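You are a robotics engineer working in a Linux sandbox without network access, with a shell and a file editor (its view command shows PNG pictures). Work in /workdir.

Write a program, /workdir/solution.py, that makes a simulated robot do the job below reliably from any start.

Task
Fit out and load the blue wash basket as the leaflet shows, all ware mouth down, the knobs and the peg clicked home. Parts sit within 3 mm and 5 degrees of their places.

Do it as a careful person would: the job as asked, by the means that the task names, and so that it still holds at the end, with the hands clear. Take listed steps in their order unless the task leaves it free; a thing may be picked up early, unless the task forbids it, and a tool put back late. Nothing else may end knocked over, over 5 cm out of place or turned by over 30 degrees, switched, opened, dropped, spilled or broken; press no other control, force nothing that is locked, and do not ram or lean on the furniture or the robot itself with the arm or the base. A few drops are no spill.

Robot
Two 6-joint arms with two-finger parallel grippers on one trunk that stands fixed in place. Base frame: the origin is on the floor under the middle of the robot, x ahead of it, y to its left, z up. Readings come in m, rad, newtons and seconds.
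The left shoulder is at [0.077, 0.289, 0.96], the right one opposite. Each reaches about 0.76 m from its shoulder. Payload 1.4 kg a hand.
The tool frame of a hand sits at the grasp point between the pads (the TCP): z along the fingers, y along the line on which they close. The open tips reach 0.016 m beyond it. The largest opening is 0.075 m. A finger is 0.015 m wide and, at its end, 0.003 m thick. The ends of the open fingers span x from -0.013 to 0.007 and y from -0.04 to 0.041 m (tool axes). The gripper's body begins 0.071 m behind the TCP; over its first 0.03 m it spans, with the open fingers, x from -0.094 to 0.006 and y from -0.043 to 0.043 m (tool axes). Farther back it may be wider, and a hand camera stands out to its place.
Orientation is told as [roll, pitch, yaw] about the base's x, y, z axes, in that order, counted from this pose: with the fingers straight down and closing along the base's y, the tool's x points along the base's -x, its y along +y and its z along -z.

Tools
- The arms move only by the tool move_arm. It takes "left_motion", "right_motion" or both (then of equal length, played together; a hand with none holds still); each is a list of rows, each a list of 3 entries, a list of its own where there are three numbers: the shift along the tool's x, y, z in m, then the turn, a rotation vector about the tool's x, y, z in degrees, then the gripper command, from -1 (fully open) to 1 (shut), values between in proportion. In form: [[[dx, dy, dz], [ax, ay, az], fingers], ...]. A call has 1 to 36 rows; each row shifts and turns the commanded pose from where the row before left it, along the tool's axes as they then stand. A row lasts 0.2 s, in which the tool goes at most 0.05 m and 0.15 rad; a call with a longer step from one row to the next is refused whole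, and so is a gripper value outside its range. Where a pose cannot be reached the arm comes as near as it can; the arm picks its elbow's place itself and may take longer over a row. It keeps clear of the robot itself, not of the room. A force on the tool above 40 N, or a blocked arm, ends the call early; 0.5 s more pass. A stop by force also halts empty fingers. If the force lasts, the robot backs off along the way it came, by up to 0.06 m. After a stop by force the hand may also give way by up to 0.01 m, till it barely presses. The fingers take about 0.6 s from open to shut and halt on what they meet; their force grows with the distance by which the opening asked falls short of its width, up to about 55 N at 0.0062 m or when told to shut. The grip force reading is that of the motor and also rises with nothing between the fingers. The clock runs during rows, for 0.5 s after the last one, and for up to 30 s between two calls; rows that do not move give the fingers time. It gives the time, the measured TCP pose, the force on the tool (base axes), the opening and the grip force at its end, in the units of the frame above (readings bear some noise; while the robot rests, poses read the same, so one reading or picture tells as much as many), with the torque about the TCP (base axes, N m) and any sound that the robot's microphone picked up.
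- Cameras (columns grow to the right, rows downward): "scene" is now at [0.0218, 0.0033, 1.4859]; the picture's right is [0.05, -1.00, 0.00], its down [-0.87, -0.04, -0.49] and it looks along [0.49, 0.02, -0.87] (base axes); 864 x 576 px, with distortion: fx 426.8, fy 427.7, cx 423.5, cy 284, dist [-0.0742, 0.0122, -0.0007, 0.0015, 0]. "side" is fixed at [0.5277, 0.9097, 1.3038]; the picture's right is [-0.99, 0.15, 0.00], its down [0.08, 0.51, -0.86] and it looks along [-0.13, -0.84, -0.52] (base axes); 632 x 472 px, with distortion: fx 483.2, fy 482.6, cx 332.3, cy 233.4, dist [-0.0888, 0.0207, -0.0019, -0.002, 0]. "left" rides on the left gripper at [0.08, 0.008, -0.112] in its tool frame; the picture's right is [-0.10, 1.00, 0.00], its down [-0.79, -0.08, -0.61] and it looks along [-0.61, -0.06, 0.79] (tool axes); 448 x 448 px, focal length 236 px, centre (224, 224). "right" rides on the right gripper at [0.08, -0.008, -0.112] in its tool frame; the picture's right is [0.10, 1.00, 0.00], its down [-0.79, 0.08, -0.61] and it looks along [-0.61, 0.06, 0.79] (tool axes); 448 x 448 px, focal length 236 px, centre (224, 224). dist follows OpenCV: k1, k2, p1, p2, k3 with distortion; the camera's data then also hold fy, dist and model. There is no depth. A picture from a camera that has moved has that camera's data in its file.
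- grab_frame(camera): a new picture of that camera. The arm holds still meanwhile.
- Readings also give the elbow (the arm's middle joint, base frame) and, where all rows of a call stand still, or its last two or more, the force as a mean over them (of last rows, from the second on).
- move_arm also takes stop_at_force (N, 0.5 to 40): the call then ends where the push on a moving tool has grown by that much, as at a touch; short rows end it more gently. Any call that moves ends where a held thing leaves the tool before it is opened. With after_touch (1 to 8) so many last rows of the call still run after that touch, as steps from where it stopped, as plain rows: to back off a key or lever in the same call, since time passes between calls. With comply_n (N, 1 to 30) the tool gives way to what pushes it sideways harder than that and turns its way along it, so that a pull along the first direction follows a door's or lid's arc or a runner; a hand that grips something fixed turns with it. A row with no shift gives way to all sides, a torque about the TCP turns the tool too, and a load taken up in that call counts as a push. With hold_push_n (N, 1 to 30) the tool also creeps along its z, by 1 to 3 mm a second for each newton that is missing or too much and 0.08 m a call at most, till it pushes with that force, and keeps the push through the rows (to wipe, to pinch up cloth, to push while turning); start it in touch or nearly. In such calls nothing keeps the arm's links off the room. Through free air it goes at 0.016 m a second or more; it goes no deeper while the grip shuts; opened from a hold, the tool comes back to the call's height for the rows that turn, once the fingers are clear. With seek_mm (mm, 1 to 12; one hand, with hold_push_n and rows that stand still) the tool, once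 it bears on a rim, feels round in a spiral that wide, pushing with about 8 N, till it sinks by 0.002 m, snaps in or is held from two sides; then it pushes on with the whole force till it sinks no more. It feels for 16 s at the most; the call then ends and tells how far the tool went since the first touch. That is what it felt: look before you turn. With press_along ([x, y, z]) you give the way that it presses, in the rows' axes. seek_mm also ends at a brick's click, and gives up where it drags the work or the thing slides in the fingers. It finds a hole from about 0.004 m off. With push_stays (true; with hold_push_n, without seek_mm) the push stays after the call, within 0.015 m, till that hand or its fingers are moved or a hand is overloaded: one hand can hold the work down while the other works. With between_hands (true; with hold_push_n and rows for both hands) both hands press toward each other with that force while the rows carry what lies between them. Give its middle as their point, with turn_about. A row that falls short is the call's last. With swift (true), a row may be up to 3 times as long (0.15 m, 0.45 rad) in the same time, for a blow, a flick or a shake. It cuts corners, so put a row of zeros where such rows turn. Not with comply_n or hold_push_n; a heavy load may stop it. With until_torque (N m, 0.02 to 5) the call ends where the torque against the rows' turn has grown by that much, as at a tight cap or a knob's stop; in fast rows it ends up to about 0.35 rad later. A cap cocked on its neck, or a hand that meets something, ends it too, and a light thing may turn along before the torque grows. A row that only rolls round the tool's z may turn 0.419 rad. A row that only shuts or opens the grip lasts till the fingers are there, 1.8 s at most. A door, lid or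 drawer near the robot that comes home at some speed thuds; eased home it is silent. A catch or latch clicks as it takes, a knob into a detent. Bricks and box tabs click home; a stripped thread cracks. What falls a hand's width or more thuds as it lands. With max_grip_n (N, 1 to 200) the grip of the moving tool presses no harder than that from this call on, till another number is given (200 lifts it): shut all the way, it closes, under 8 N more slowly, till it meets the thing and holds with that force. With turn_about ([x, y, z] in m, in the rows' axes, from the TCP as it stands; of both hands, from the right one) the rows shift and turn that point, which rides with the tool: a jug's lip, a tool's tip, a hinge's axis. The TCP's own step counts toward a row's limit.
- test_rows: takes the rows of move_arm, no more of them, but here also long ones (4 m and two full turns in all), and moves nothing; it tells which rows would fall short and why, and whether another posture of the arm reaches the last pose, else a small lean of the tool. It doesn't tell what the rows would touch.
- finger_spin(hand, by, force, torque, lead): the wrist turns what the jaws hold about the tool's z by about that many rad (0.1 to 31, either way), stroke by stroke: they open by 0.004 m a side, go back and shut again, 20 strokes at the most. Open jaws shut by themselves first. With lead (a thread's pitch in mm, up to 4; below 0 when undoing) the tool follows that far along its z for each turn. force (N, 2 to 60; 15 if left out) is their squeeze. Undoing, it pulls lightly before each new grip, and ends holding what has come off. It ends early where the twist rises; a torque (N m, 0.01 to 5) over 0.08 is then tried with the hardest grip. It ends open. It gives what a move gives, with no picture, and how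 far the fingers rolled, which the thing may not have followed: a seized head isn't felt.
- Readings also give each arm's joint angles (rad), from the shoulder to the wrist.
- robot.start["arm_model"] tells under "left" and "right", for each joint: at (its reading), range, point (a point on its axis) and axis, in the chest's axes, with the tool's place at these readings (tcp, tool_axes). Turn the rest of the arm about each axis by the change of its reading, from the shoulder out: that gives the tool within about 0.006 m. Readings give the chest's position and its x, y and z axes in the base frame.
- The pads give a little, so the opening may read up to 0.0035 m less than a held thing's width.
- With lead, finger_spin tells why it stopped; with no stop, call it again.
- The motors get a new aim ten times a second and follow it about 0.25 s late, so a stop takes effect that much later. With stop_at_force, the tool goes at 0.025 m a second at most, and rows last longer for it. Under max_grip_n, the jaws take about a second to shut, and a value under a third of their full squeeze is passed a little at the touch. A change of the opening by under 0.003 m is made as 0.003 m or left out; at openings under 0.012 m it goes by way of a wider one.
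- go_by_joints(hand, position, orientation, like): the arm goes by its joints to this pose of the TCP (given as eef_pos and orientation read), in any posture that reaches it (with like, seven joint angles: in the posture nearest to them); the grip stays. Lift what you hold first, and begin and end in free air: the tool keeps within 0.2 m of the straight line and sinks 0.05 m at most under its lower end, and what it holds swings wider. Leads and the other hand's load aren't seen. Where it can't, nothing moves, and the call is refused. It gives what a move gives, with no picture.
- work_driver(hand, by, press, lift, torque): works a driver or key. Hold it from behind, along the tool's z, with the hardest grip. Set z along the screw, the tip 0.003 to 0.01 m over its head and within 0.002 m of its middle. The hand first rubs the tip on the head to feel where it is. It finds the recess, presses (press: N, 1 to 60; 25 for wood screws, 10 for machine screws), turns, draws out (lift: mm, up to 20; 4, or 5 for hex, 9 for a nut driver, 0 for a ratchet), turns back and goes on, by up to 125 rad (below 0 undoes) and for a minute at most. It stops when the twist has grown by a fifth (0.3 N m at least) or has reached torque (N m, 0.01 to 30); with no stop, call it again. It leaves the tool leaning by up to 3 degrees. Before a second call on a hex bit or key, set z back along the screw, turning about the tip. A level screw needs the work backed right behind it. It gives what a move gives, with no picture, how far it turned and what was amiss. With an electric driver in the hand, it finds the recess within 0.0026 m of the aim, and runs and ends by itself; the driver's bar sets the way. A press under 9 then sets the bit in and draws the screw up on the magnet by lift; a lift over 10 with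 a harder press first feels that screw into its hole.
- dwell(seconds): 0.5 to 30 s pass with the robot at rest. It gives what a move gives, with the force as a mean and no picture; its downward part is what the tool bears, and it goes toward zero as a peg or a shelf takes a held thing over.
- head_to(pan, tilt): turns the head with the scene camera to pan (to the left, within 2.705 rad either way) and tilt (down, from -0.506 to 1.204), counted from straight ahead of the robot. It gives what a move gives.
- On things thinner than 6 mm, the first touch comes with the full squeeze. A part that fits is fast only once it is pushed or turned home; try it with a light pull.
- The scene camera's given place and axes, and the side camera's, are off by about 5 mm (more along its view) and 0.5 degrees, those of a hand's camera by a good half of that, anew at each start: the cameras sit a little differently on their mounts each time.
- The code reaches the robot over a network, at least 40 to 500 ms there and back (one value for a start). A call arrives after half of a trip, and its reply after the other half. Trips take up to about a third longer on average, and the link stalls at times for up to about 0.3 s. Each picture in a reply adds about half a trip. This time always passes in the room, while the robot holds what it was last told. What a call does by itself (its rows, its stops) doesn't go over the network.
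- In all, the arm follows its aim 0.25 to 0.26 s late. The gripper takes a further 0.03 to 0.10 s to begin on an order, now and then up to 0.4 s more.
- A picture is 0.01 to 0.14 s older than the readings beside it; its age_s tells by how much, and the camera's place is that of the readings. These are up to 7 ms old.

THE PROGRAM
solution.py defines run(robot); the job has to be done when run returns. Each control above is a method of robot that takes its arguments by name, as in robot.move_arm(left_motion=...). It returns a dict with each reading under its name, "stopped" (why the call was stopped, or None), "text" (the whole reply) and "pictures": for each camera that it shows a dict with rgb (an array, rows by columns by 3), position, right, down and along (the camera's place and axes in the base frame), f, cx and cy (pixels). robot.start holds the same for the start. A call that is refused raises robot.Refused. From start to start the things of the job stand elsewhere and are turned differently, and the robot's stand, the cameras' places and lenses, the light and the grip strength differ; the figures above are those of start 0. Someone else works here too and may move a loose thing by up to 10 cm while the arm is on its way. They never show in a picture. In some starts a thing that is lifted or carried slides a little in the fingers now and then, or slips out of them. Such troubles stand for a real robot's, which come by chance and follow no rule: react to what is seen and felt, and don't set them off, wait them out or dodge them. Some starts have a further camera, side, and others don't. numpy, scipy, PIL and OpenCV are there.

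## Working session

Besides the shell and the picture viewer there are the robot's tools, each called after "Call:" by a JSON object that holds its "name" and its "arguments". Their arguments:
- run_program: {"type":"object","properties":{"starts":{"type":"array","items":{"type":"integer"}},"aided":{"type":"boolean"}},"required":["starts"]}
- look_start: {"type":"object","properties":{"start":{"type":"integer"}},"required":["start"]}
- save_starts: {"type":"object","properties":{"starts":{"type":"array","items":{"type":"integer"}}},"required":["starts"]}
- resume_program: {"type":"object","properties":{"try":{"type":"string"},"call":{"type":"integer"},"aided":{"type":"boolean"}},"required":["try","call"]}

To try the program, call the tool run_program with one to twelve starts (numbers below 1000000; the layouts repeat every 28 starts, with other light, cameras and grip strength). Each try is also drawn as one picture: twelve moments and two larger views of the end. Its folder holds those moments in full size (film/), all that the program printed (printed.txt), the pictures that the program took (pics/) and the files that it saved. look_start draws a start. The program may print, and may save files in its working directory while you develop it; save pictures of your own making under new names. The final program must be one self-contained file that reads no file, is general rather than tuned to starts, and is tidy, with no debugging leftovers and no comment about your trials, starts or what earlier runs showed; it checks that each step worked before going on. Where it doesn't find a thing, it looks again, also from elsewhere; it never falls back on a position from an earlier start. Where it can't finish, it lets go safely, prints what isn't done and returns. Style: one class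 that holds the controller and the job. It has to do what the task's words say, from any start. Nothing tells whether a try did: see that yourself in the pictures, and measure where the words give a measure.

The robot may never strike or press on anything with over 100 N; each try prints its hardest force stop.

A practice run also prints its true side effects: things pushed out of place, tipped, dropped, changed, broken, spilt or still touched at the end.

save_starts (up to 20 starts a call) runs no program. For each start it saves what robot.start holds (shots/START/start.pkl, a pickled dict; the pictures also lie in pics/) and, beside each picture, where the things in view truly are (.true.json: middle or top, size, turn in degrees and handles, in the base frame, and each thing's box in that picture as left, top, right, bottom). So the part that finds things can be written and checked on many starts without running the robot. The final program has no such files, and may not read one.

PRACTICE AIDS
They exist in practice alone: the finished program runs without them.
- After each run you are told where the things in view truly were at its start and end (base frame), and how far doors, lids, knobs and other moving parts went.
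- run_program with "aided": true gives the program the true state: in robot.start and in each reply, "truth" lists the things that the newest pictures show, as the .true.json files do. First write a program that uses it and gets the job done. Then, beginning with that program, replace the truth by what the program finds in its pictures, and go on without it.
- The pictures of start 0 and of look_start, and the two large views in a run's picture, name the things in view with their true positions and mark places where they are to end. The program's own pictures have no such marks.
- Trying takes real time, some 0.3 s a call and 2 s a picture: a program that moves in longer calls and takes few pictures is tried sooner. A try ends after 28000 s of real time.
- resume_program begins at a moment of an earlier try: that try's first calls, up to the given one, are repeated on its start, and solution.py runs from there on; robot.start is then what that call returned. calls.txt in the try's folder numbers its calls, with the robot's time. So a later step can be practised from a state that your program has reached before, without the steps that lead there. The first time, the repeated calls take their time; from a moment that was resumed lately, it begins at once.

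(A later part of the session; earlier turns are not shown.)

Call:
{"name": "run_program", "arguments": {"starts": [252,253,254,255,256,257,260,263,264,265,266,267]}}

```text
start 252: the program ran to its end; ended at 665 s after 348 calls; force stops 0; side effects: none; picture: runs/029_start252/film.png
truly, at the start (base frame, m): wash basket middle [0.5, 0.051, 0.789], turned -29.0 degrees; lower divider middle [0.356, 0.38, 0.767], turned -94.0 degrees; upper divider middle [0.423, 0.375, 0.767], turned -94.0 degrees; lower divider middle [0.389, 0.378, 0.767], turned -94.0 degrees; upper divider middle [0.457, 0.373, 0.767], turned -94.0 degrees; sauce pot middle [0.518, -0.26, 0.779], turned -90.0 degrees; sauce pot middle [0.435, -0.177, 0.779], turned -90.0 degrees; sauce pot middle [0.601, -0.343, 0.779], turned -90.0 degrees; tasting cup middle [0.435, -0.343, 0.781], turned -90.0 degrees; tasting cup middle [0.601, -0.177, 0.781], turned -90.0 degrees; tasting cup middle [0.435, -0.26, 0.781], turned -90.0 degrees; milk pot middle [0.518, -0.343, 0.779], turned -90.0 degrees; milk pot middle [0.518, -0.177, 0.779], turned -90.0 degrees; milk pot middle [0.601, -0.26, 0.779], turned -90.0 degrees; hold-down grid middle [0.57, 0.365, 0.761], turned -94.0 degrees; lock knob middle [0.333, -0.136, 0.758], turned 167.0 degrees
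truly, at the end (base frame, m): wash basket middle [0.39, 0.006, 0.789], turned -89.0 degrees; lower divider middle [0.356, 0.38, 0.767], turned -94.0 degrees; upper divider middle [0.423, 0.375, 0.767], turned -94.0 degrees; lower divider middle [0.389, 0.378, 0.767], turned -94.0 degrees; upper divider middle [0.457, 0.373, 0.767], turned -94.0 degrees; sauce pot middle [0.517, -0.259, 0.779], turned -90.0 degrees; sauce pot middle [0.435, -0.176, 0.779], turned -90.0 degrees; sauce pot middle [0.6, -0.343, 0.779], turned -90.0 degrees; tasting cup middle [0.434, -0.342, 0.781], turned -90.0 degrees; tasting cup middle [0.601, -0.177, 0.781], turned -90.0 degrees; tasting cup middle [0.435, -0.259, 0.781], turned -90.0 degrees; milk pot middle [0.517, -0.342, 0.779], turned -90.0 degrees; milk pot middle [0.518, -0.176, 0.779], turned -90.0 degrees; milk pot middle [0.6, -0.26, 0.779], turned -90.0 degrees; hold-down grid middle [0.401, 0.006, 0.833], turned -89.0 degrees; lock knob middle [0.399, 0.117, 0.835], turned -114.0 degrees
Not done: 2 x lower divider
Not done: 2 x upper divider
Not done: 3 x sauce pot
Not done: 3 x tasting cup
Not done: 3 x milk pot
cpu 125 calls 348

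start 253: the program ran to its end; ended at 791 s after 499 calls; force stops 0; side effects: none; picture: runs/029_start253/film.png
truly, at the start (base frame, m): wash basket middle [0.516, -0.012, 0.789], turned 89.0 degrees; lower divider middle [0.366, 0.321, 0.767], turned -92.0 degrees; upper divider middle [0.434, 0.319, 0.767], turned -92.0 degrees; lower divider middle [0.4, 0.32, 0.767], turned -92.0 degrees; upper divider middle [0.468, 0.318, 0.767], turned -92.0 degrees; sauce pot middle [0.535, -0.311, 0.779], turned -92.0 degrees; sauce pot middle [0.454, -0.225, 0.779], turned -92.0 degrees; sauce pot middle [0.615, -0.396, 0.779], turned -92.0 degrees; tasting cup middle [0.449, -0.391, 0.781], turned -92.0 degrees; tasting cup middle [0.62, -0.23, 0.781], turned -92.0 degrees; tasting cup middle [0.452, -0.308, 0.781], turned -92.0 degrees; milk pot middle [0.532, -0.394, 0.779], turned -92.0 degrees; milk pot middle [0.537, -0.228, 0.779], turned -92.0 degrees; milk pot middle [0.618, -0.313, 0.779], turned -92.0 degrees; hold-down grid middle [0.607, 0.364, 0.761], turned 82.0 degrees; lock knob middle [0.311, -0.197, 0.75], turned -31.0 degrees
truly, at the end (base frame, m): wash basket middle [0.402, 0.005, 0.789], turned -89.0 degrees; lower divider middle [0.366, 0.321, 0.767], turned -92.0 degrees; upper divider middle [0.434, 0.319, 0.767], turned -92.0 degrees; lower divider middle [0.4, 0.32, 0.767], turned -92.0 degrees; upper divider middle [0.468, 0.318, 0.767], turned -92.0 degrees; sauce pot middle [0.535, -0.311, 0.779], turned -92.0 degrees; sauce pot middle [0.454, -0.225, 0.779], turned -92.0 degrees; sauce pot middle [0.615, -0.396, 0.779], turned -92.0 degrees; tasting cup middle [0.449, -0.391, 0.781], turned -92.0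 degrees; tasting cup middle [0.62, -0.23, 0.781], turned -92.0 degrees; tasting cup middle [0.452, -0.308, 0.781], turned -92.0 degrees; milk pot middle [0.532, -0.393, 0.779], turned -92.0 degrees; milk pot middle [0.537, -0.228, 0.779], turned -92.0 degrees; milk pot middle [0.618, -0.313, 0.779], turned -92.0 degrees; hold-down grid middle [0.412, 0.004, 0.833], turned 91.0 degrees; lock knob middle [0.41, 0.116, 0.835], turned 5.0 degrees
Not done: 2 x lower divider
Not done: 2 x upper divider
Not done: 3 x sauce pot
Not done: 3 x tasting cup
Not done: 3 x milk pot
cpu 102 calls 499

start 254: the program ran to its end; ended at 969 s after 463 calls; force stops 0; side effects: none; picture: runs/029_start254/film.png
truly, at the start (base frame, m): wash basket middle [0.504, 0.142, 0.789], turned 177.0 degrees; lower divider middle [0.416, 0.485, 0.767], turned -91.0 degrees; upper divider middle [0.484, 0.484, 0.767], turned -91.0 degrees; lower divider middle [0.45, 0.484, 0.767], turned -91.0 degrees; upper divider middle [0.518, 0.483, 0.767], turned -91.0 degrees; sauce pot middle [0.568, -0.16, 0.779], turned -90.0 degrees; sauce pot middle [0.485, -0.077, 0.779], turned -90.0 degrees; sauce pot middle [0.651, -0.243, 0.779], turned -90.0 degrees; tasting cup middle [0.485, -0.243, 0.781], turned -90.0 degrees; tasting cup middle [0.651, -0.077, 0.781], turned -90.0 degrees; tasting cup middle [0.485, -0.16, 0.781], turned -90.0 degrees; milk pot middle [0.568, -0.243, 0.779], turned -90.0 degrees; milk pot middle [0.568, -0.077, 0.779], turned -90.0 degrees; milk pot middle [0.651, -0.16, 0.779], turned -90.0 degrees; hold-down grid middle [0.631, 0.481, 0.761], turned -91.0 degrees; lock knob middle [0.407, -0.021, 0.75], turned -8.0 degrees
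truly, at the end (base frame, m): wash basket middle [0.426, 0.138, 0.789], turned -92.0 degrees; lower divider middle [0.416, 0.485, 0.767], turned -91.0 degrees; upper divider middle [0.484, 0.484, 0.767], turned -91.0 degrees; lower divider middle [0.45, 0.484, 0.767], turned -91.0 degrees; upper divider middle [0.518, 0.483, 0.767], turned -91.0 degrees; sauce pot middle [0.568, -0.16, 0.779], turned -90.0 degrees; sauce pot middle [0.485, -0.077, 0.779], turned -90.0 degrees; sauce pot middle [0.651, -0.243, 0.779], turned -90.0 degrees; tasting cup middle [0.485, -0.243, 0.781], turned -90.0 degrees; tasting cup middle [0.651, -0.077, 0.781], turned -90.0 degrees; tasting cup middle [0.485, -0.16, 0.781], turned -90.0 degrees; milk pot middle [0.568, -0.243, 0.779], turned -90.0 degrees; milk pot middle [0.568, -0.077, 0.779], turned -90.0 degrees; milk pot middle [0.651, -0.16, 0.779], turned -90.0 degrees; hold-down grid middle [0.437, 0.137, 0.833], turned -92.0 degrees; lock knob middle [0.44, 0.249, 0.835], turned 67.0 degrees
Not done: 2 x lower divider
Not done: 2 x upper divider
Not done: 3 x sauce pot
Not done: 3 x tasting cup
Not done: 3 x milk pot
cpu 173 calls 463

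start 255: the program ran to its end; ended at 962 s after 557 calls; force stops 0; side effects: none; picture: runs/029_start255/film.png
truly, at the start (base frame, m): wash basket middle [0.504, 0.067, 0.789], turned 4.0 degrees; lower divider middle [0.45, 0.345, 0.767], turned -90.0 degrees; upper divider middle [0.518, 0.345, 0.767], turned -90.0 degrees; lower divider middle [0.484, 0.345, 0.767], turned -90.0 degrees; upper divider middle [0.552, 0.345, 0.767], turned -90.0 degrees; sauce pot middle [0.623, -0.247, 0.779], turned -90.0 degrees; sauce pot middle [0.54, -0.165, 0.779], turned -90.0 degrees; sauce pot middle [0.706, -0.33, 0.779], turned -90.0 degrees; tasting cup middle [0.54, -0.331, 0.781], turned -90.0 degrees; tasting cup middle [0.706, -0.164, 0.781], turned -90.0 degrees; tasting cup middle [0.54, -0.248, 0.781], turned -90.0 degrees; milk pot middle [0.623, -0.33, 0.779], turned -90.0 degrees; milk pot middle [0.623, -0.164, 0.779], turned -90.0 degrees; milk pot middle [0.706, -0.247, 0.779], turned -90.0 degrees; hold-down grid middle [0.683, 0.424, 0.761], turned -77.0 degrees; lock knob middle [0.453, -0.137, 0.758], turned -14.0 degrees
truly, at the end (base frame, m): wash basket middle [0.488, 0.013, 0.789], turned -90.0 degrees; lower divider middle [0.45, 0.345, 0.767], turned -90.0 degrees; upper divider middle [0.518, 0.345, 0.767], turned -90.0 degrees; lower divider middle [0.484, 0.345, 0.767], turned -90.0 degrees; upper divider middle [0.552, 0.345, 0.767], turned -90.0 degrees; sauce pot middle [0.623, -0.247, 0.779], turned -90.0 degrees; sauce pot middle [0.54, -0.165, 0.779], turned -90.0 degrees; sauce pot middle [0.706, -0.33, 0.779], turned -90.0 degrees; tasting cup middle [0.54, -0.331, 0.781], turned -90.0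 degrees; tasting cup middle [0.706, -0.164, 0.781], turned -90.0 degrees; tasting cup middle [0.54, -0.248, 0.781], turned -90.0 degrees; milk pot middle [0.623, -0.33, 0.779], turned -90.0 degrees; milk pot middle [0.623, -0.164, 0.779], turned -90.0 degrees; milk pot middle [0.706, -0.247, 0.779], turned -90.0 degrees; hold-down grid middle [0.499, 0.012, 0.833], turned -90.0 degrees; lock knob middle [0.498, -0.099, 0.835], turned -52.0 degrees
Not done: 2 x lower divider
Not done: 2 x upper divider
Not done: 3 x sauce pot
Not done: 3 x tasting cup
Not done: 3 x milk pot
cpu 152 calls 557

start 256: the program ran to its end; ended at 827 s after 345 calls; force stops 0; side effects: none; picture: runs/029_start256/film.png
truly, at the start (base frame, m): wash basket middle [0.493, 0.07, 0.789], turned -90.0 degrees; lower divider middle [0.349, 0.424, 0.767], turned -93.0 degrees; upper divider middle [0.417, 0.42, 0.767], turned -93.0 degrees; lower divider middle [0.383, 0.422, 0.767], turned -93.0 degrees; upper divider middle [0.451, 0.418, 0.767], turned -93.0 degrees; sauce pot middle [0.518, -0.21, 0.779], turned -90.0 degrees; sauce pot middle [0.435, -0.127, 0.779], turned -90.0 degrees; sauce pot middle [0.601, -0.293, 0.779], turned -90.0 degrees; tasting cup middle [0.435, -0.293, 0.781], turned -90.0 degrees; tasting cup middle [0.601, -0.127, 0.781], turned -90.0 degrees; tasting cup middle [0.435, -0.21, 0.781], turned -90.0 degrees; milk pot middle [0.518, -0.293, 0.779], turned -90.0 degrees; milk pot middle [0.518, -0.127, 0.779], turned -90.0 degrees; milk pot middle [0.601, -0.21, 0.779], turned -90.0 degrees; hold-down grid middle [0.564, 0.411, 0.761], turned -93.0 degrees; lock knob middle [0.33, -0.07, 0.75], turned -86.0 degrees
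truly, at the end (base frame, m): wash basket middle [0.395, 0.063, 0.789], turned -90.0 degrees; lower divider middle [0.349, 0.424, 0.767], turned -93.0 degrees; upper divider middle [0.417, 0.42, 0.767], turned -93.0 degrees; lower divider middle [0.383, 0.422, 0.767], turned -93.0 degrees; upper divider middle [0.451, 0.418, 0.767], turned -93.0 degrees; sauce pot middle [0.518, -0.21, 0.779], turned -90.0 degrees; sauce pot middle [0.435, -0.127, 0.779], turned -90.0 degrees; sauce pot middle [0.601, -0.293, 0.779], turned -90.0 degrees; tasting cup middle [0.435, -0.293, 0.781], turned -90.0 degrees; tasting cup middle [0.601, -0.127, 0.781], turned -90.0 degrees; tasting cup middle [0.435, -0.21, 0.781], turned -90.0 degrees; milk pot middle [0.518, -0.293, 0.779], turned -90.0 degrees; milk pot middle [0.518, -0.127, 0.779], turned -90.0 degrees; milk pot middle [0.601, -0.21, 0.779], turned -90.0 degrees; hold-down grid middle [0.405, 0.064, 0.833], turned -90.0 degrees; lock knob middle [0.406, 0.175, 0.835], turned -10.0 degrees
Not done: 2 x lower divider
Not done: 2 x upper divider
Not done: 3 x sauce pot
Not done: 3 x tasting cup
Not done: 3 x milk pot
cpu 146 calls 345

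start 257: the program ran to its end; ended at 1751 s after 801 calls; force stops 0; side effects: none; picture: runs/029_start257/film.png
truly, at the start (base frame, m): wash basket middle [0.49, 0.147, 0.789], turned 170.0 degrees; lower divider middle [0.4, 0.452, 0.767], turned -90.0 degrees; upper divider middle [0.468, 0.452, 0.767], turned -90.0 degrees; lower divider middle [0.434, 0.452, 0.767], turned -90.0 degrees; upper divider middle [0.502, 0.452, 0.767], turned -90.0 degrees; sauce pot middle [0.568, -0.16, 0.779], turned -90.0 degrees; sauce pot middle [0.485, -0.077, 0.779], turned -90.0 degrees; sauce pot middle [0.651, -0.243, 0.779], turned -90.0 degrees; tasting cup middle [0.485, -0.243, 0.781], turned -90.0 degrees; tasting cup middle [0.651, -0.077, 0.781], turned -90.0 degrees; tasting cup middle [0.485, -0.16, 0.781], turned -90.0 degrees; milk pot middle [0.568, -0.243, 0.779], turned -90.0 degrees; milk pot middle [0.568, -0.077, 0.779], turned -90.0 degrees; milk pot middle [0.651, -0.16, 0.779], turned -90.0 degrees; hold-down grid middle [0.615, 0.453, 0.761], turned -90.0 degrees; lock knob middle [0.362, -0.113, 0.75], turned -105.0 degrees
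truly, at the end (base frame, m): wash basket middle [0.427, 0.093, 0.789], turned -88.0 degrees; lower divider middle [0.4, 0.452, 0.767], turned -90.0 degrees; upper divider middle [0.468, 0.452, 0.767], turned -90.0 degrees; lower divider middle [0.434, 0.452, 0.767], turned -90.0 degrees; upper divider middle [0.502, 0.452, 0.767], turned -90.0 degrees; sauce pot middle [0.565, -0.156, 0.779], turned -91.0 degrees; sauce pot middle [0.484, -0.072, 0.779], turned -91.0 degrees; sauce pot middle [0.646, -0.241, 0.779], turned -91.0 degrees; tasting cup middle [0.481, -0.238, 0.781], turned -91.0 degrees; tasting cup middle [0.65, -0.075, 0.781], turned -91.0 degrees; tasting cup middle [0.483, -0.155, 0.781], turned -91.0 degrees; milk pot middle [0.564, -0.239, 0.779], turned -91.0 degrees; milk pot middle [0.567, -0.073, 0.779], turned -91.0 degrees; milk pot middle [0.648, -0.158, 0.779], turned -91.0 degrees; hold-down grid middle [0.438, 0.093, 0.833], turned -88.0 degrees; lock knob middle [0.361, -0.113, 0.75], turned -105.0 degrees
cpu 326 calls 801

start 260: the program ran to its end; ended at 866 s after 505 calls; force stops 0; side effects: none; picture: runs/029_start260/film.png
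truly, at the start (base frame, m): wash basket middle [0.539, 0.132, 0.789], turned 169.0 degrees; lower divider middle [0.4, 0.445, 0.767], turned -90.0 degrees; upper divider middle [0.468, 0.445, 0.767], turned -90.0 degrees; lower divider middle [0.434, 0.445, 0.767], turned -90.0 degrees; upper divider middle [0.502, 0.445, 0.767], turned -90.0 degrees; sauce pot middle [0.565, -0.162, 0.779], turned -89.0 degrees; sauce pot middle [0.481, -0.08, 0.779], turned -89.0 degrees; sauce pot middle [0.649, -0.244, 0.779], turned -89.0 degrees; tasting cup middle [0.483, -0.246, 0.781], turned -89.0 degrees; tasting cup middle [0.647, -0.078, 0.781], turned -89.0 degrees; tasting cup middle [0.482, -0.163, 0.781], turned -89.0 degrees; milk pot middle [0.566, -0.245, 0.779], turned -89.0 degrees; milk pot middle [0.564, -0.079, 0.779], turned -89.0 degrees; milk pot middle [0.648, -0.161, 0.779], turned -89.0 degrees; hold-down grid middle [0.655, 0.483, 0.761], turned 171.0 degrees; lock knob middle [0.378, -0.053, 0.758], turned -122.0 degrees
truly, at the end (base frame, m): wash basket middle [0.434, 0.095, 0.789], turned -90.0 degrees; lower divider middle [0.4, 0.445, 0.767], turned -90.0 degrees; upper divider middle [0.468, 0.445, 0.767], turned -90.0 degrees; lower divider middle [0.434, 0.445, 0.767], turned -90.0 degrees; upper divider middle [0.502, 0.445, 0.767], turned -90.0 degrees; sauce pot middle [0.564, -0.16, 0.779], turned -90.0 degrees; sauce pot middle [0.48, -0.078, 0.779], turned -90.0 degrees; sauce pot middle [0.647, -0.243, 0.779], turned -90.0 degrees; tasting cup middle [0.481, -0.244, 0.781], turned -90.0 degrees; tasting cup middle [0.646, -0.077, 0.781], turned -90.0 degrees; tasting cup middle [0.481, -0.161, 0.781], turned -90.0 degrees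; milk pot middle [0.564, -0.243, 0.779], turned -90.0 degrees; milk pot middle [0.563, -0.077, 0.779], turned -90.0 degrees; milk pot middle [0.647, -0.16, 0.779], turned -90.0 degrees; hold-down grid middle [0.444, 0.094, 0.833], turned 90.0 degrees; lock knob middle [0.445, 0.206, 0.835], turned -38.0 degrees
Not done: 2 x lower divider
Not done: 2 x upper divider
Not done: 3 x sauce pot
Not done: 3 x tasting cup
Not done: 3 x milk pot
cpu 133 calls 505

start 263: the program ran to its end; ended at 504 s after 252 calls; force stops 0; side effects: none; picture: runs/029_start263/film.png
truly, at the start (base frame, m): wash basket middle [0.526, 0.007, 0.789], turned 91.0 degrees; lower divider middle [0.413, 0.306, 0.767], turned -92.0 degrees; upper divider middle [0.481, 0.304, 0.767], turned -92.0 degrees; lower divider middle [0.447, 0.305, 0.767], turned -92.0 degrees; upper divider middle [0.515, 0.303, 0.767], turned -92.0 degrees; sauce pot middle [0.57, -0.302, 0.779], turned -91.0 degrees; sauce pot middle [0.489, -0.217, 0.779], turned -91.0 degrees; sauce pot middle [0.651, -0.387, 0.779], turned -91.0 degrees; tasting cup middle [0.485, -0.383, 0.781], turned -91.0 degrees; tasting cup middle [0.655, -0.221, 0.781], turned -91.0 degrees; tasting cup middle [0.487, -0.3, 0.781], turned -91.0 degrees; milk pot middle [0.568, -0.385, 0.779], turned -91.0 degrees; milk pot middle [0.572, -0.219, 0.779], turned -91.0 degrees; milk pot middle [0.653, -0.304, 0.779], turned -91.0 degrees; hold-down grid middle [0.686, 0.374, 0.761], turned -119.0 degrees; lock knob middle [0.422, -0.195, 0.758], turned -118.0 degrees
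truly, at the end (base frame, m): wash basket middle [0.43, -0.002, 0.789], turned -90.0 degrees; lower divider middle [0.413, 0.306, 0.767], turned -92.0 degrees; upper divider middle [0.481, 0.304, 0.767], turned -92.0 degrees; lower divider middle [0.447, 0.305, 0.767], turned -92.0 degrees; upper divider middle [0.515, 0.303, 0.767], turned -92.0 degrees; sauce pot middle [0.57, -0.301, 0.779], turned -92.0 degrees; sauce pot middle [0.489, -0.216, 0.779], turned -92.0 degrees; sauce pot middle [0.65, -0.387, 0.779], turned -92.0 degrees; tasting cup middle [0.485, -0.382, 0.781], turned -92.0 degrees; tasting cup middle [0.655, -0.221, 0.781], turned -92.0 degrees; tasting cup middle [0.487, -0.299, 0.781], turned -92.0 degrees; milk pot middle [0.568, -0.384, 0.779], turned -92.0 degrees; milk pot middle [0.572, -0.218, 0.779], turned -92.0 degrees; milk pot middle [0.653, -0.304, 0.779], turned -92.0 degrees; hold-down grid middle [0.441, -0.003, 0.833], turned -90.0 degrees; lock knob middle [0.441, 0.109, 0.835], turned -90.0 degrees
Not done: 2 x lower divider
Not done: 2 x upper divider
Not done: 3 x sauce pot
Not done: 3 x tasting cup
Not done: 3 x milk pot
cpu 72 calls 252

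start 264: the program ran to its end; ended at 605 s after 301 calls; force stops 0; side effects: none; picture: runs/029_start264/film.png
truly, at the start (base frame, m): wash basket middle [0.487, 0.144, 0.789], turned 115.0 degrees; lower divider middle [0.4, 0.445, 0.767], turned -90.0 degrees; upper divider middle [0.468, 0.445, 0.767], turned -90.0 degrees; lower divider middle [0.434, 0.445, 0.767], turned -90.0 degrees; upper divider middle [0.502, 0.445, 0.767], turned -90.0 degrees; sauce pot middle [0.568, -0.16, 0.779], turned -90.0 degrees; sauce pot middle [0.485, -0.077, 0.779], turned -90.0 degrees; sauce pot middle [0.651, -0.243, 0.779], turned -90.0 degrees; tasting cup middle [0.485, -0.243, 0.781], turned -90.0 degrees; tasting cup middle [0.651, -0.077, 0.781], turned -90.0 degrees; tasting cup middle [0.485, -0.16, 0.781], turned -90.0 degrees; milk pot middle [0.568, -0.243, 0.779], turned -90.0 degrees; milk pot middle [0.568, -0.077, 0.779], turned -90.0 degrees; milk pot middle [0.651, -0.16, 0.779], turned -90.0 degrees; hold-down grid middle [0.664, 0.507, 0.761], turned 103.0 degrees; lock knob middle [0.361, -0.087, 0.75], turned 59.0 degrees
truly, at the end (base frame, m): wash basket middle [0.438, 0.1, 0.789], turned -91.0 degrees; lower divider middle [0.4, 0.445, 0.767], turned -90.0 degrees; upper divider middle [0.468, 0.445, 0.767], turned -90.0 degrees; lower divider middle [0.434, 0.445, 0.767], turned -90.0 degrees; upper divider middle [0.502, 0.445, 0.767], turned -90.0 degrees; sauce pot middle [0.568, -0.16, 0.779], turned -90.0 degrees; sauce pot middle [0.485, -0.077, 0.779], turned -90.0 degrees; sauce pot middle [0.651, -0.243, 0.779], turned -90.0 degrees; tasting cup middle [0.485, -0.243, 0.781], turned -90.0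 degrees; tasting cup middle [0.651, -0.077, 0.781], turned -90.0 degrees; tasting cup middle [0.485, -0.16, 0.781], turned -90.0 degrees; milk pot middle [0.568, -0.243, 0.779], turned -90.0 degrees; milk pot middle [0.568, -0.077, 0.779], turned -90.0 degrees; milk pot middle [0.651, -0.16, 0.779], turned -90.0 degrees; hold-down grid middle [0.449, 0.099, 0.833], turned 89.0 degrees; lock knob middle [0.45, 0.211, 0.835], turned 37.0 degrees
Not done: 2 x lower divider
Not done: 2 x upper divider
Not done: 3 x sauce pot
Not done: 3 x tasting cup
Not done: 3 x milk pot
cpu 105 calls 301

start 265: the program ran to its end; ended at 866 s after 390 calls; force stops 0; side effects: none; picture: runs/029_start265/film.png
truly, at the start (base frame, m): wash basket middle [0.459, 0.142, 0.789], turned 21.0 degrees; lower divider middle [0.301, 0.453, 0.767], turned -92.0 degrees; upper divider middle [0.369, 0.45, 0.767], turned -92.0 degrees; lower divider middle [0.335, 0.452, 0.767], turned -92.0 degrees; upper divider middle [0.403, 0.449, 0.767], turned -92.0 degrees; sauce pot middle [0.468, -0.16, 0.779], turned -90.0 degrees; sauce pot middle [0.385, -0.077, 0.779], turned -90.0 degrees; sauce pot middle [0.551, -0.243, 0.779], turned -90.0 degrees; tasting cup middle [0.385, -0.243, 0.781], turned -90.0 degrees; tasting cup middle [0.551, -0.077, 0.781], turned -90.0 degrees; tasting cup middle [0.385, -0.16, 0.781], turned -90.0 degrees; milk pot middle [0.468, -0.243, 0.779], turned -90.0 degrees; milk pot middle [0.468, -0.077, 0.779], turned -90.0 degrees; milk pot middle [0.551, -0.16, 0.779], turned -90.0 degrees; hold-down grid middle [0.598, 0.502, 0.761], turned -19.0 degrees; lock knob middle [0.257, -0.054, 0.751], turned 76.0 degrees
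truly, at the end (base frame, m): wash basket middle [0.392, 0.106, 0.789], turned -89.0 degrees; lower divider middle [0.301, 0.453, 0.767], turned -92.0 degrees; upper divider middle [0.369, 0.45, 0.767], turned -92.0 degrees; lower divider middle [0.335, 0.452, 0.767], turned -92.0 degrees; upper divider middle [0.403, 0.449, 0.767], turned -92.0 degrees; sauce pot middle [0.467, -0.158, 0.779], turned -91.0 degrees; sauce pot middle [0.385, -0.075, 0.779], turned -90.0 degrees; sauce pot middle [0.549, -0.242, 0.779], turned -91.0 degrees; tasting cup middle [0.384, -0.241, 0.781], turned -90.0 degrees; tasting cup middle [0.551, -0.076, 0.781], turned -91.0 degrees; tasting cup middle [0.384, -0.158, 0.781], turned -90.0 degrees; milk pot middle [0.466, -0.241, 0.779], turned -91.0 degrees; milk pot middle [0.468, -0.075, 0.779], turned -91.0 degrees; milk pot middle [0.55, -0.159, 0.779], turned -91.0 degrees; hold-down grid middle [0.402, 0.105, 0.833], turned -89.0 degrees; lock knob middle [0.257, -0.054, 0.751], turned 76.0 degrees
Not done: 2 x lower divider
Not done: 2 x upper divider
Not done: 3 x sauce pot
Not done: 3 x tasting cup
Not done: 3 x milk pot
Not done: 1 x knob
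cpu 172 calls 390

start 266: the program ran to its end; ended at 654 s after 294 calls; force stops 0; side effects: none; picture: runs/029_start266/film.png
truly, at the start (base frame, m): wash basket middle [0.506, 0.035, 0.789], turned -10.0 degrees; lower divider middle [0.405, 0.344, 0.767], turned -89.0 degrees; upper divider middle [0.473, 0.345, 0.767], turned -89.0 degrees; lower divider middle [0.439, 0.344, 0.767], turned -89.0 degrees; upper divider middle [0.507, 0.345, 0.767], turned -89.0 degrees; sauce pot middle [0.585, -0.25, 0.779], turned -92.0 degrees; sauce pot middle [0.505, -0.163, 0.779], turned -92.0 degrees; sauce pot middle [0.664, -0.336, 0.779], turned -92.0 degrees; tasting cup middle [0.499, -0.329, 0.781], turned -92.0 degrees; tasting cup middle [0.671, -0.17, 0.781], turned -92.0 degrees; tasting cup middle [0.502, -0.246, 0.781], turned -92.0 degrees; milk pot middle [0.581, -0.332, 0.779], turned -92.0 degrees; milk pot middle [0.588, -0.167, 0.779], turned -92.0 degrees; milk pot middle [0.668, -0.253, 0.779], turned -92.0 degrees; hold-down grid middle [0.62, 0.347, 0.761], turned -89.0 degrees; lock knob middle [0.402, -0.131, 0.758], turned 85.0 degrees
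truly, at the end (base frame, m): wash basket middle [0.454, 0.023, 0.789], turned -88.0 degrees; lower divider middle [0.405, 0.344, 0.767], turned -89.0 degrees; upper divider middle [0.473, 0.345, 0.767], turned -89.0 degrees; lower divider middle [0.439, 0.344, 0.767], turned -89.0 degrees; upper divider middle [0.507, 0.345, 0.767], turned -89.0 degrees; sauce pot middle [0.585, -0.249, 0.779], turned -92.0 degrees; sauce pot middle [0.505, -0.163, 0.779], turned -92.0 degrees; sauce pot middle [0.664, -0.336, 0.779], turned -92.0 degrees; tasting cup middle [0.498, -0.329, 0.781], turned -92.0 degrees; tasting cup middle [0.671, -0.17, 0.781], turned -92.0 degrees; tasting cup middle [0.502, -0.246, 0.781], turned -92.0 degrees; milk pot middle [0.581, -0.332, 0.779], turned -92.0 degrees; milk pot middle [0.588, -0.166, 0.779], turned -92.0 degrees; milk pot middle [0.668, -0.253, 0.779], turned -92.0 degrees; hold-down grid middle [0.465, 0.022, 0.833], turned -88.0 degrees; lock knob middle [0.46, 0.134, 0.835], turned 127.0 degrees
Not done: 2 x lower divider
Not done: 2 x upper divider
Not done: 3 x sauce pot
Not done: 3 x tasting cup
Not done: 3 x milk pot
cpu 109 calls 294

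start 267: the program ran to its end; ended at 650 s after 314 calls; force stops 0; side effects: none; picture: runs/029_start267/film.png
truly, at the start (base frame, m): wash basket middle [0.426, 0.02, 0.789], turned -3.0 degrees; lower divider middle [0.36, 0.308, 0.767], turned -90.0 degrees; upper divider middle [0.428, 0.307, 0.767], turned -90.0 degrees; lower divider middle [0.394, 0.307, 0.767], turned -90.0 degrees; upper divider middle [0.462, 0.307, 0.767], turned -90.0 degrees; sauce pot middle [0.518, -0.26, 0.779], turned -90.0 degrees; sauce pot middle [0.435, -0.177, 0.779], turned -90.0 degrees; sauce pot middle [0.601, -0.343, 0.779], turned -90.0 degrees; tasting cup middle [0.435, -0.343, 0.781], turned -90.0 degrees; tasting cup middle [0.601, -0.177, 0.781], turned -90.0 degrees; tasting cup middle [0.435, -0.26, 0.781], turned -90.0 degrees; milk pot middle [0.518, -0.343, 0.779], turned -90.0 degrees; milk pot middle [0.518, -0.177, 0.779], turned -90.0 degrees; milk pot middle [0.601, -0.26, 0.779], turned -90.0 degrees; hold-down grid middle [0.575, 0.307, 0.761], turned -90.0 degrees; lock knob middle [0.314, -0.133, 0.754], turned -63.0 degrees
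truly, at the end (base frame, m): wash basket middle [0.379, 0.009, 0.789], turned -89.0 degrees; lower divider middle [0.36, 0.308, 0.767], turned -90.0 degrees; upper divider middle [0.428, 0.307, 0.767], turned -90.0 degrees; lower divider middle [0.394, 0.307, 0.767], turned -90.0 degrees; upper divider middle [0.462, 0.307, 0.767], turned -90.0 degrees; sauce pot middle [0.518, -0.26, 0.779], turned -90.0 degrees; sauce pot middle [0.435, -0.177, 0.779], turned -90.0 degrees; sauce pot middle [0.601, -0.343, 0.779], turned -90.0 degrees; tasting cup middle [0.445, -0.321, 0.781], turned -88.0 degrees; tasting cup middle [0.601, -0.177, 0.781], turned -90.0 degrees; tasting cup middle [0.435, -0.26, 0.781], turned -90.0 degrees; milk pot middle [0.518, -0.343, 0.779], turned -90.0 degrees; milk pot middle [0.518, -0.177, 0.779], turned -90.0 degrees; milk pot middle [0.601, -0.26, 0.779], turned -90.0 degrees; hold-down grid middle [0.39, 0.009, 0.833], turned -89.0 degrees; lock knob middle [0.392, -0.102, 0.835], turned -174.0 degrees
Not done: 2 x lower divider
Not done: 2 x upper divider
Not done: 3 x sauce pot
Not done: 3 x tasting cup
Not done: 3 x milk pot
cpu 129 calls 314
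```

```bash
cd /workdir; ls; wc -l src/*; ls runs | tail -30
```

```text
__pycache__
build.sh
dev
dev.sh
kin.py
mont.py
pics
rect.py
runs
shots
solution.py
src
start0
v
   142 src/a_geom.py
    97 src/b_shape.py
   202 src/c_models.py
   200 src/d_vision.py
   208 src/e_find.py
   268 src/f_control.py
   205 src/g_plan.py
   338 src/h_look.py
   474 src/i_job.py
  2134 total
025_start146
025_start150
026_solution.py
026_start170
026_start171
026_start174
026_start178
027_solution.py
027_start202
027_start203
027_start205
027_start206
028_solution.py
028_start230
028_start231
028_start233
028_start234
029_solution.py
029_start252
029_start253
029_start254
029_start255
029_start256
029_start257
029_start260
029_start263
029_start264
029_start265
029_start266
029_start267
```

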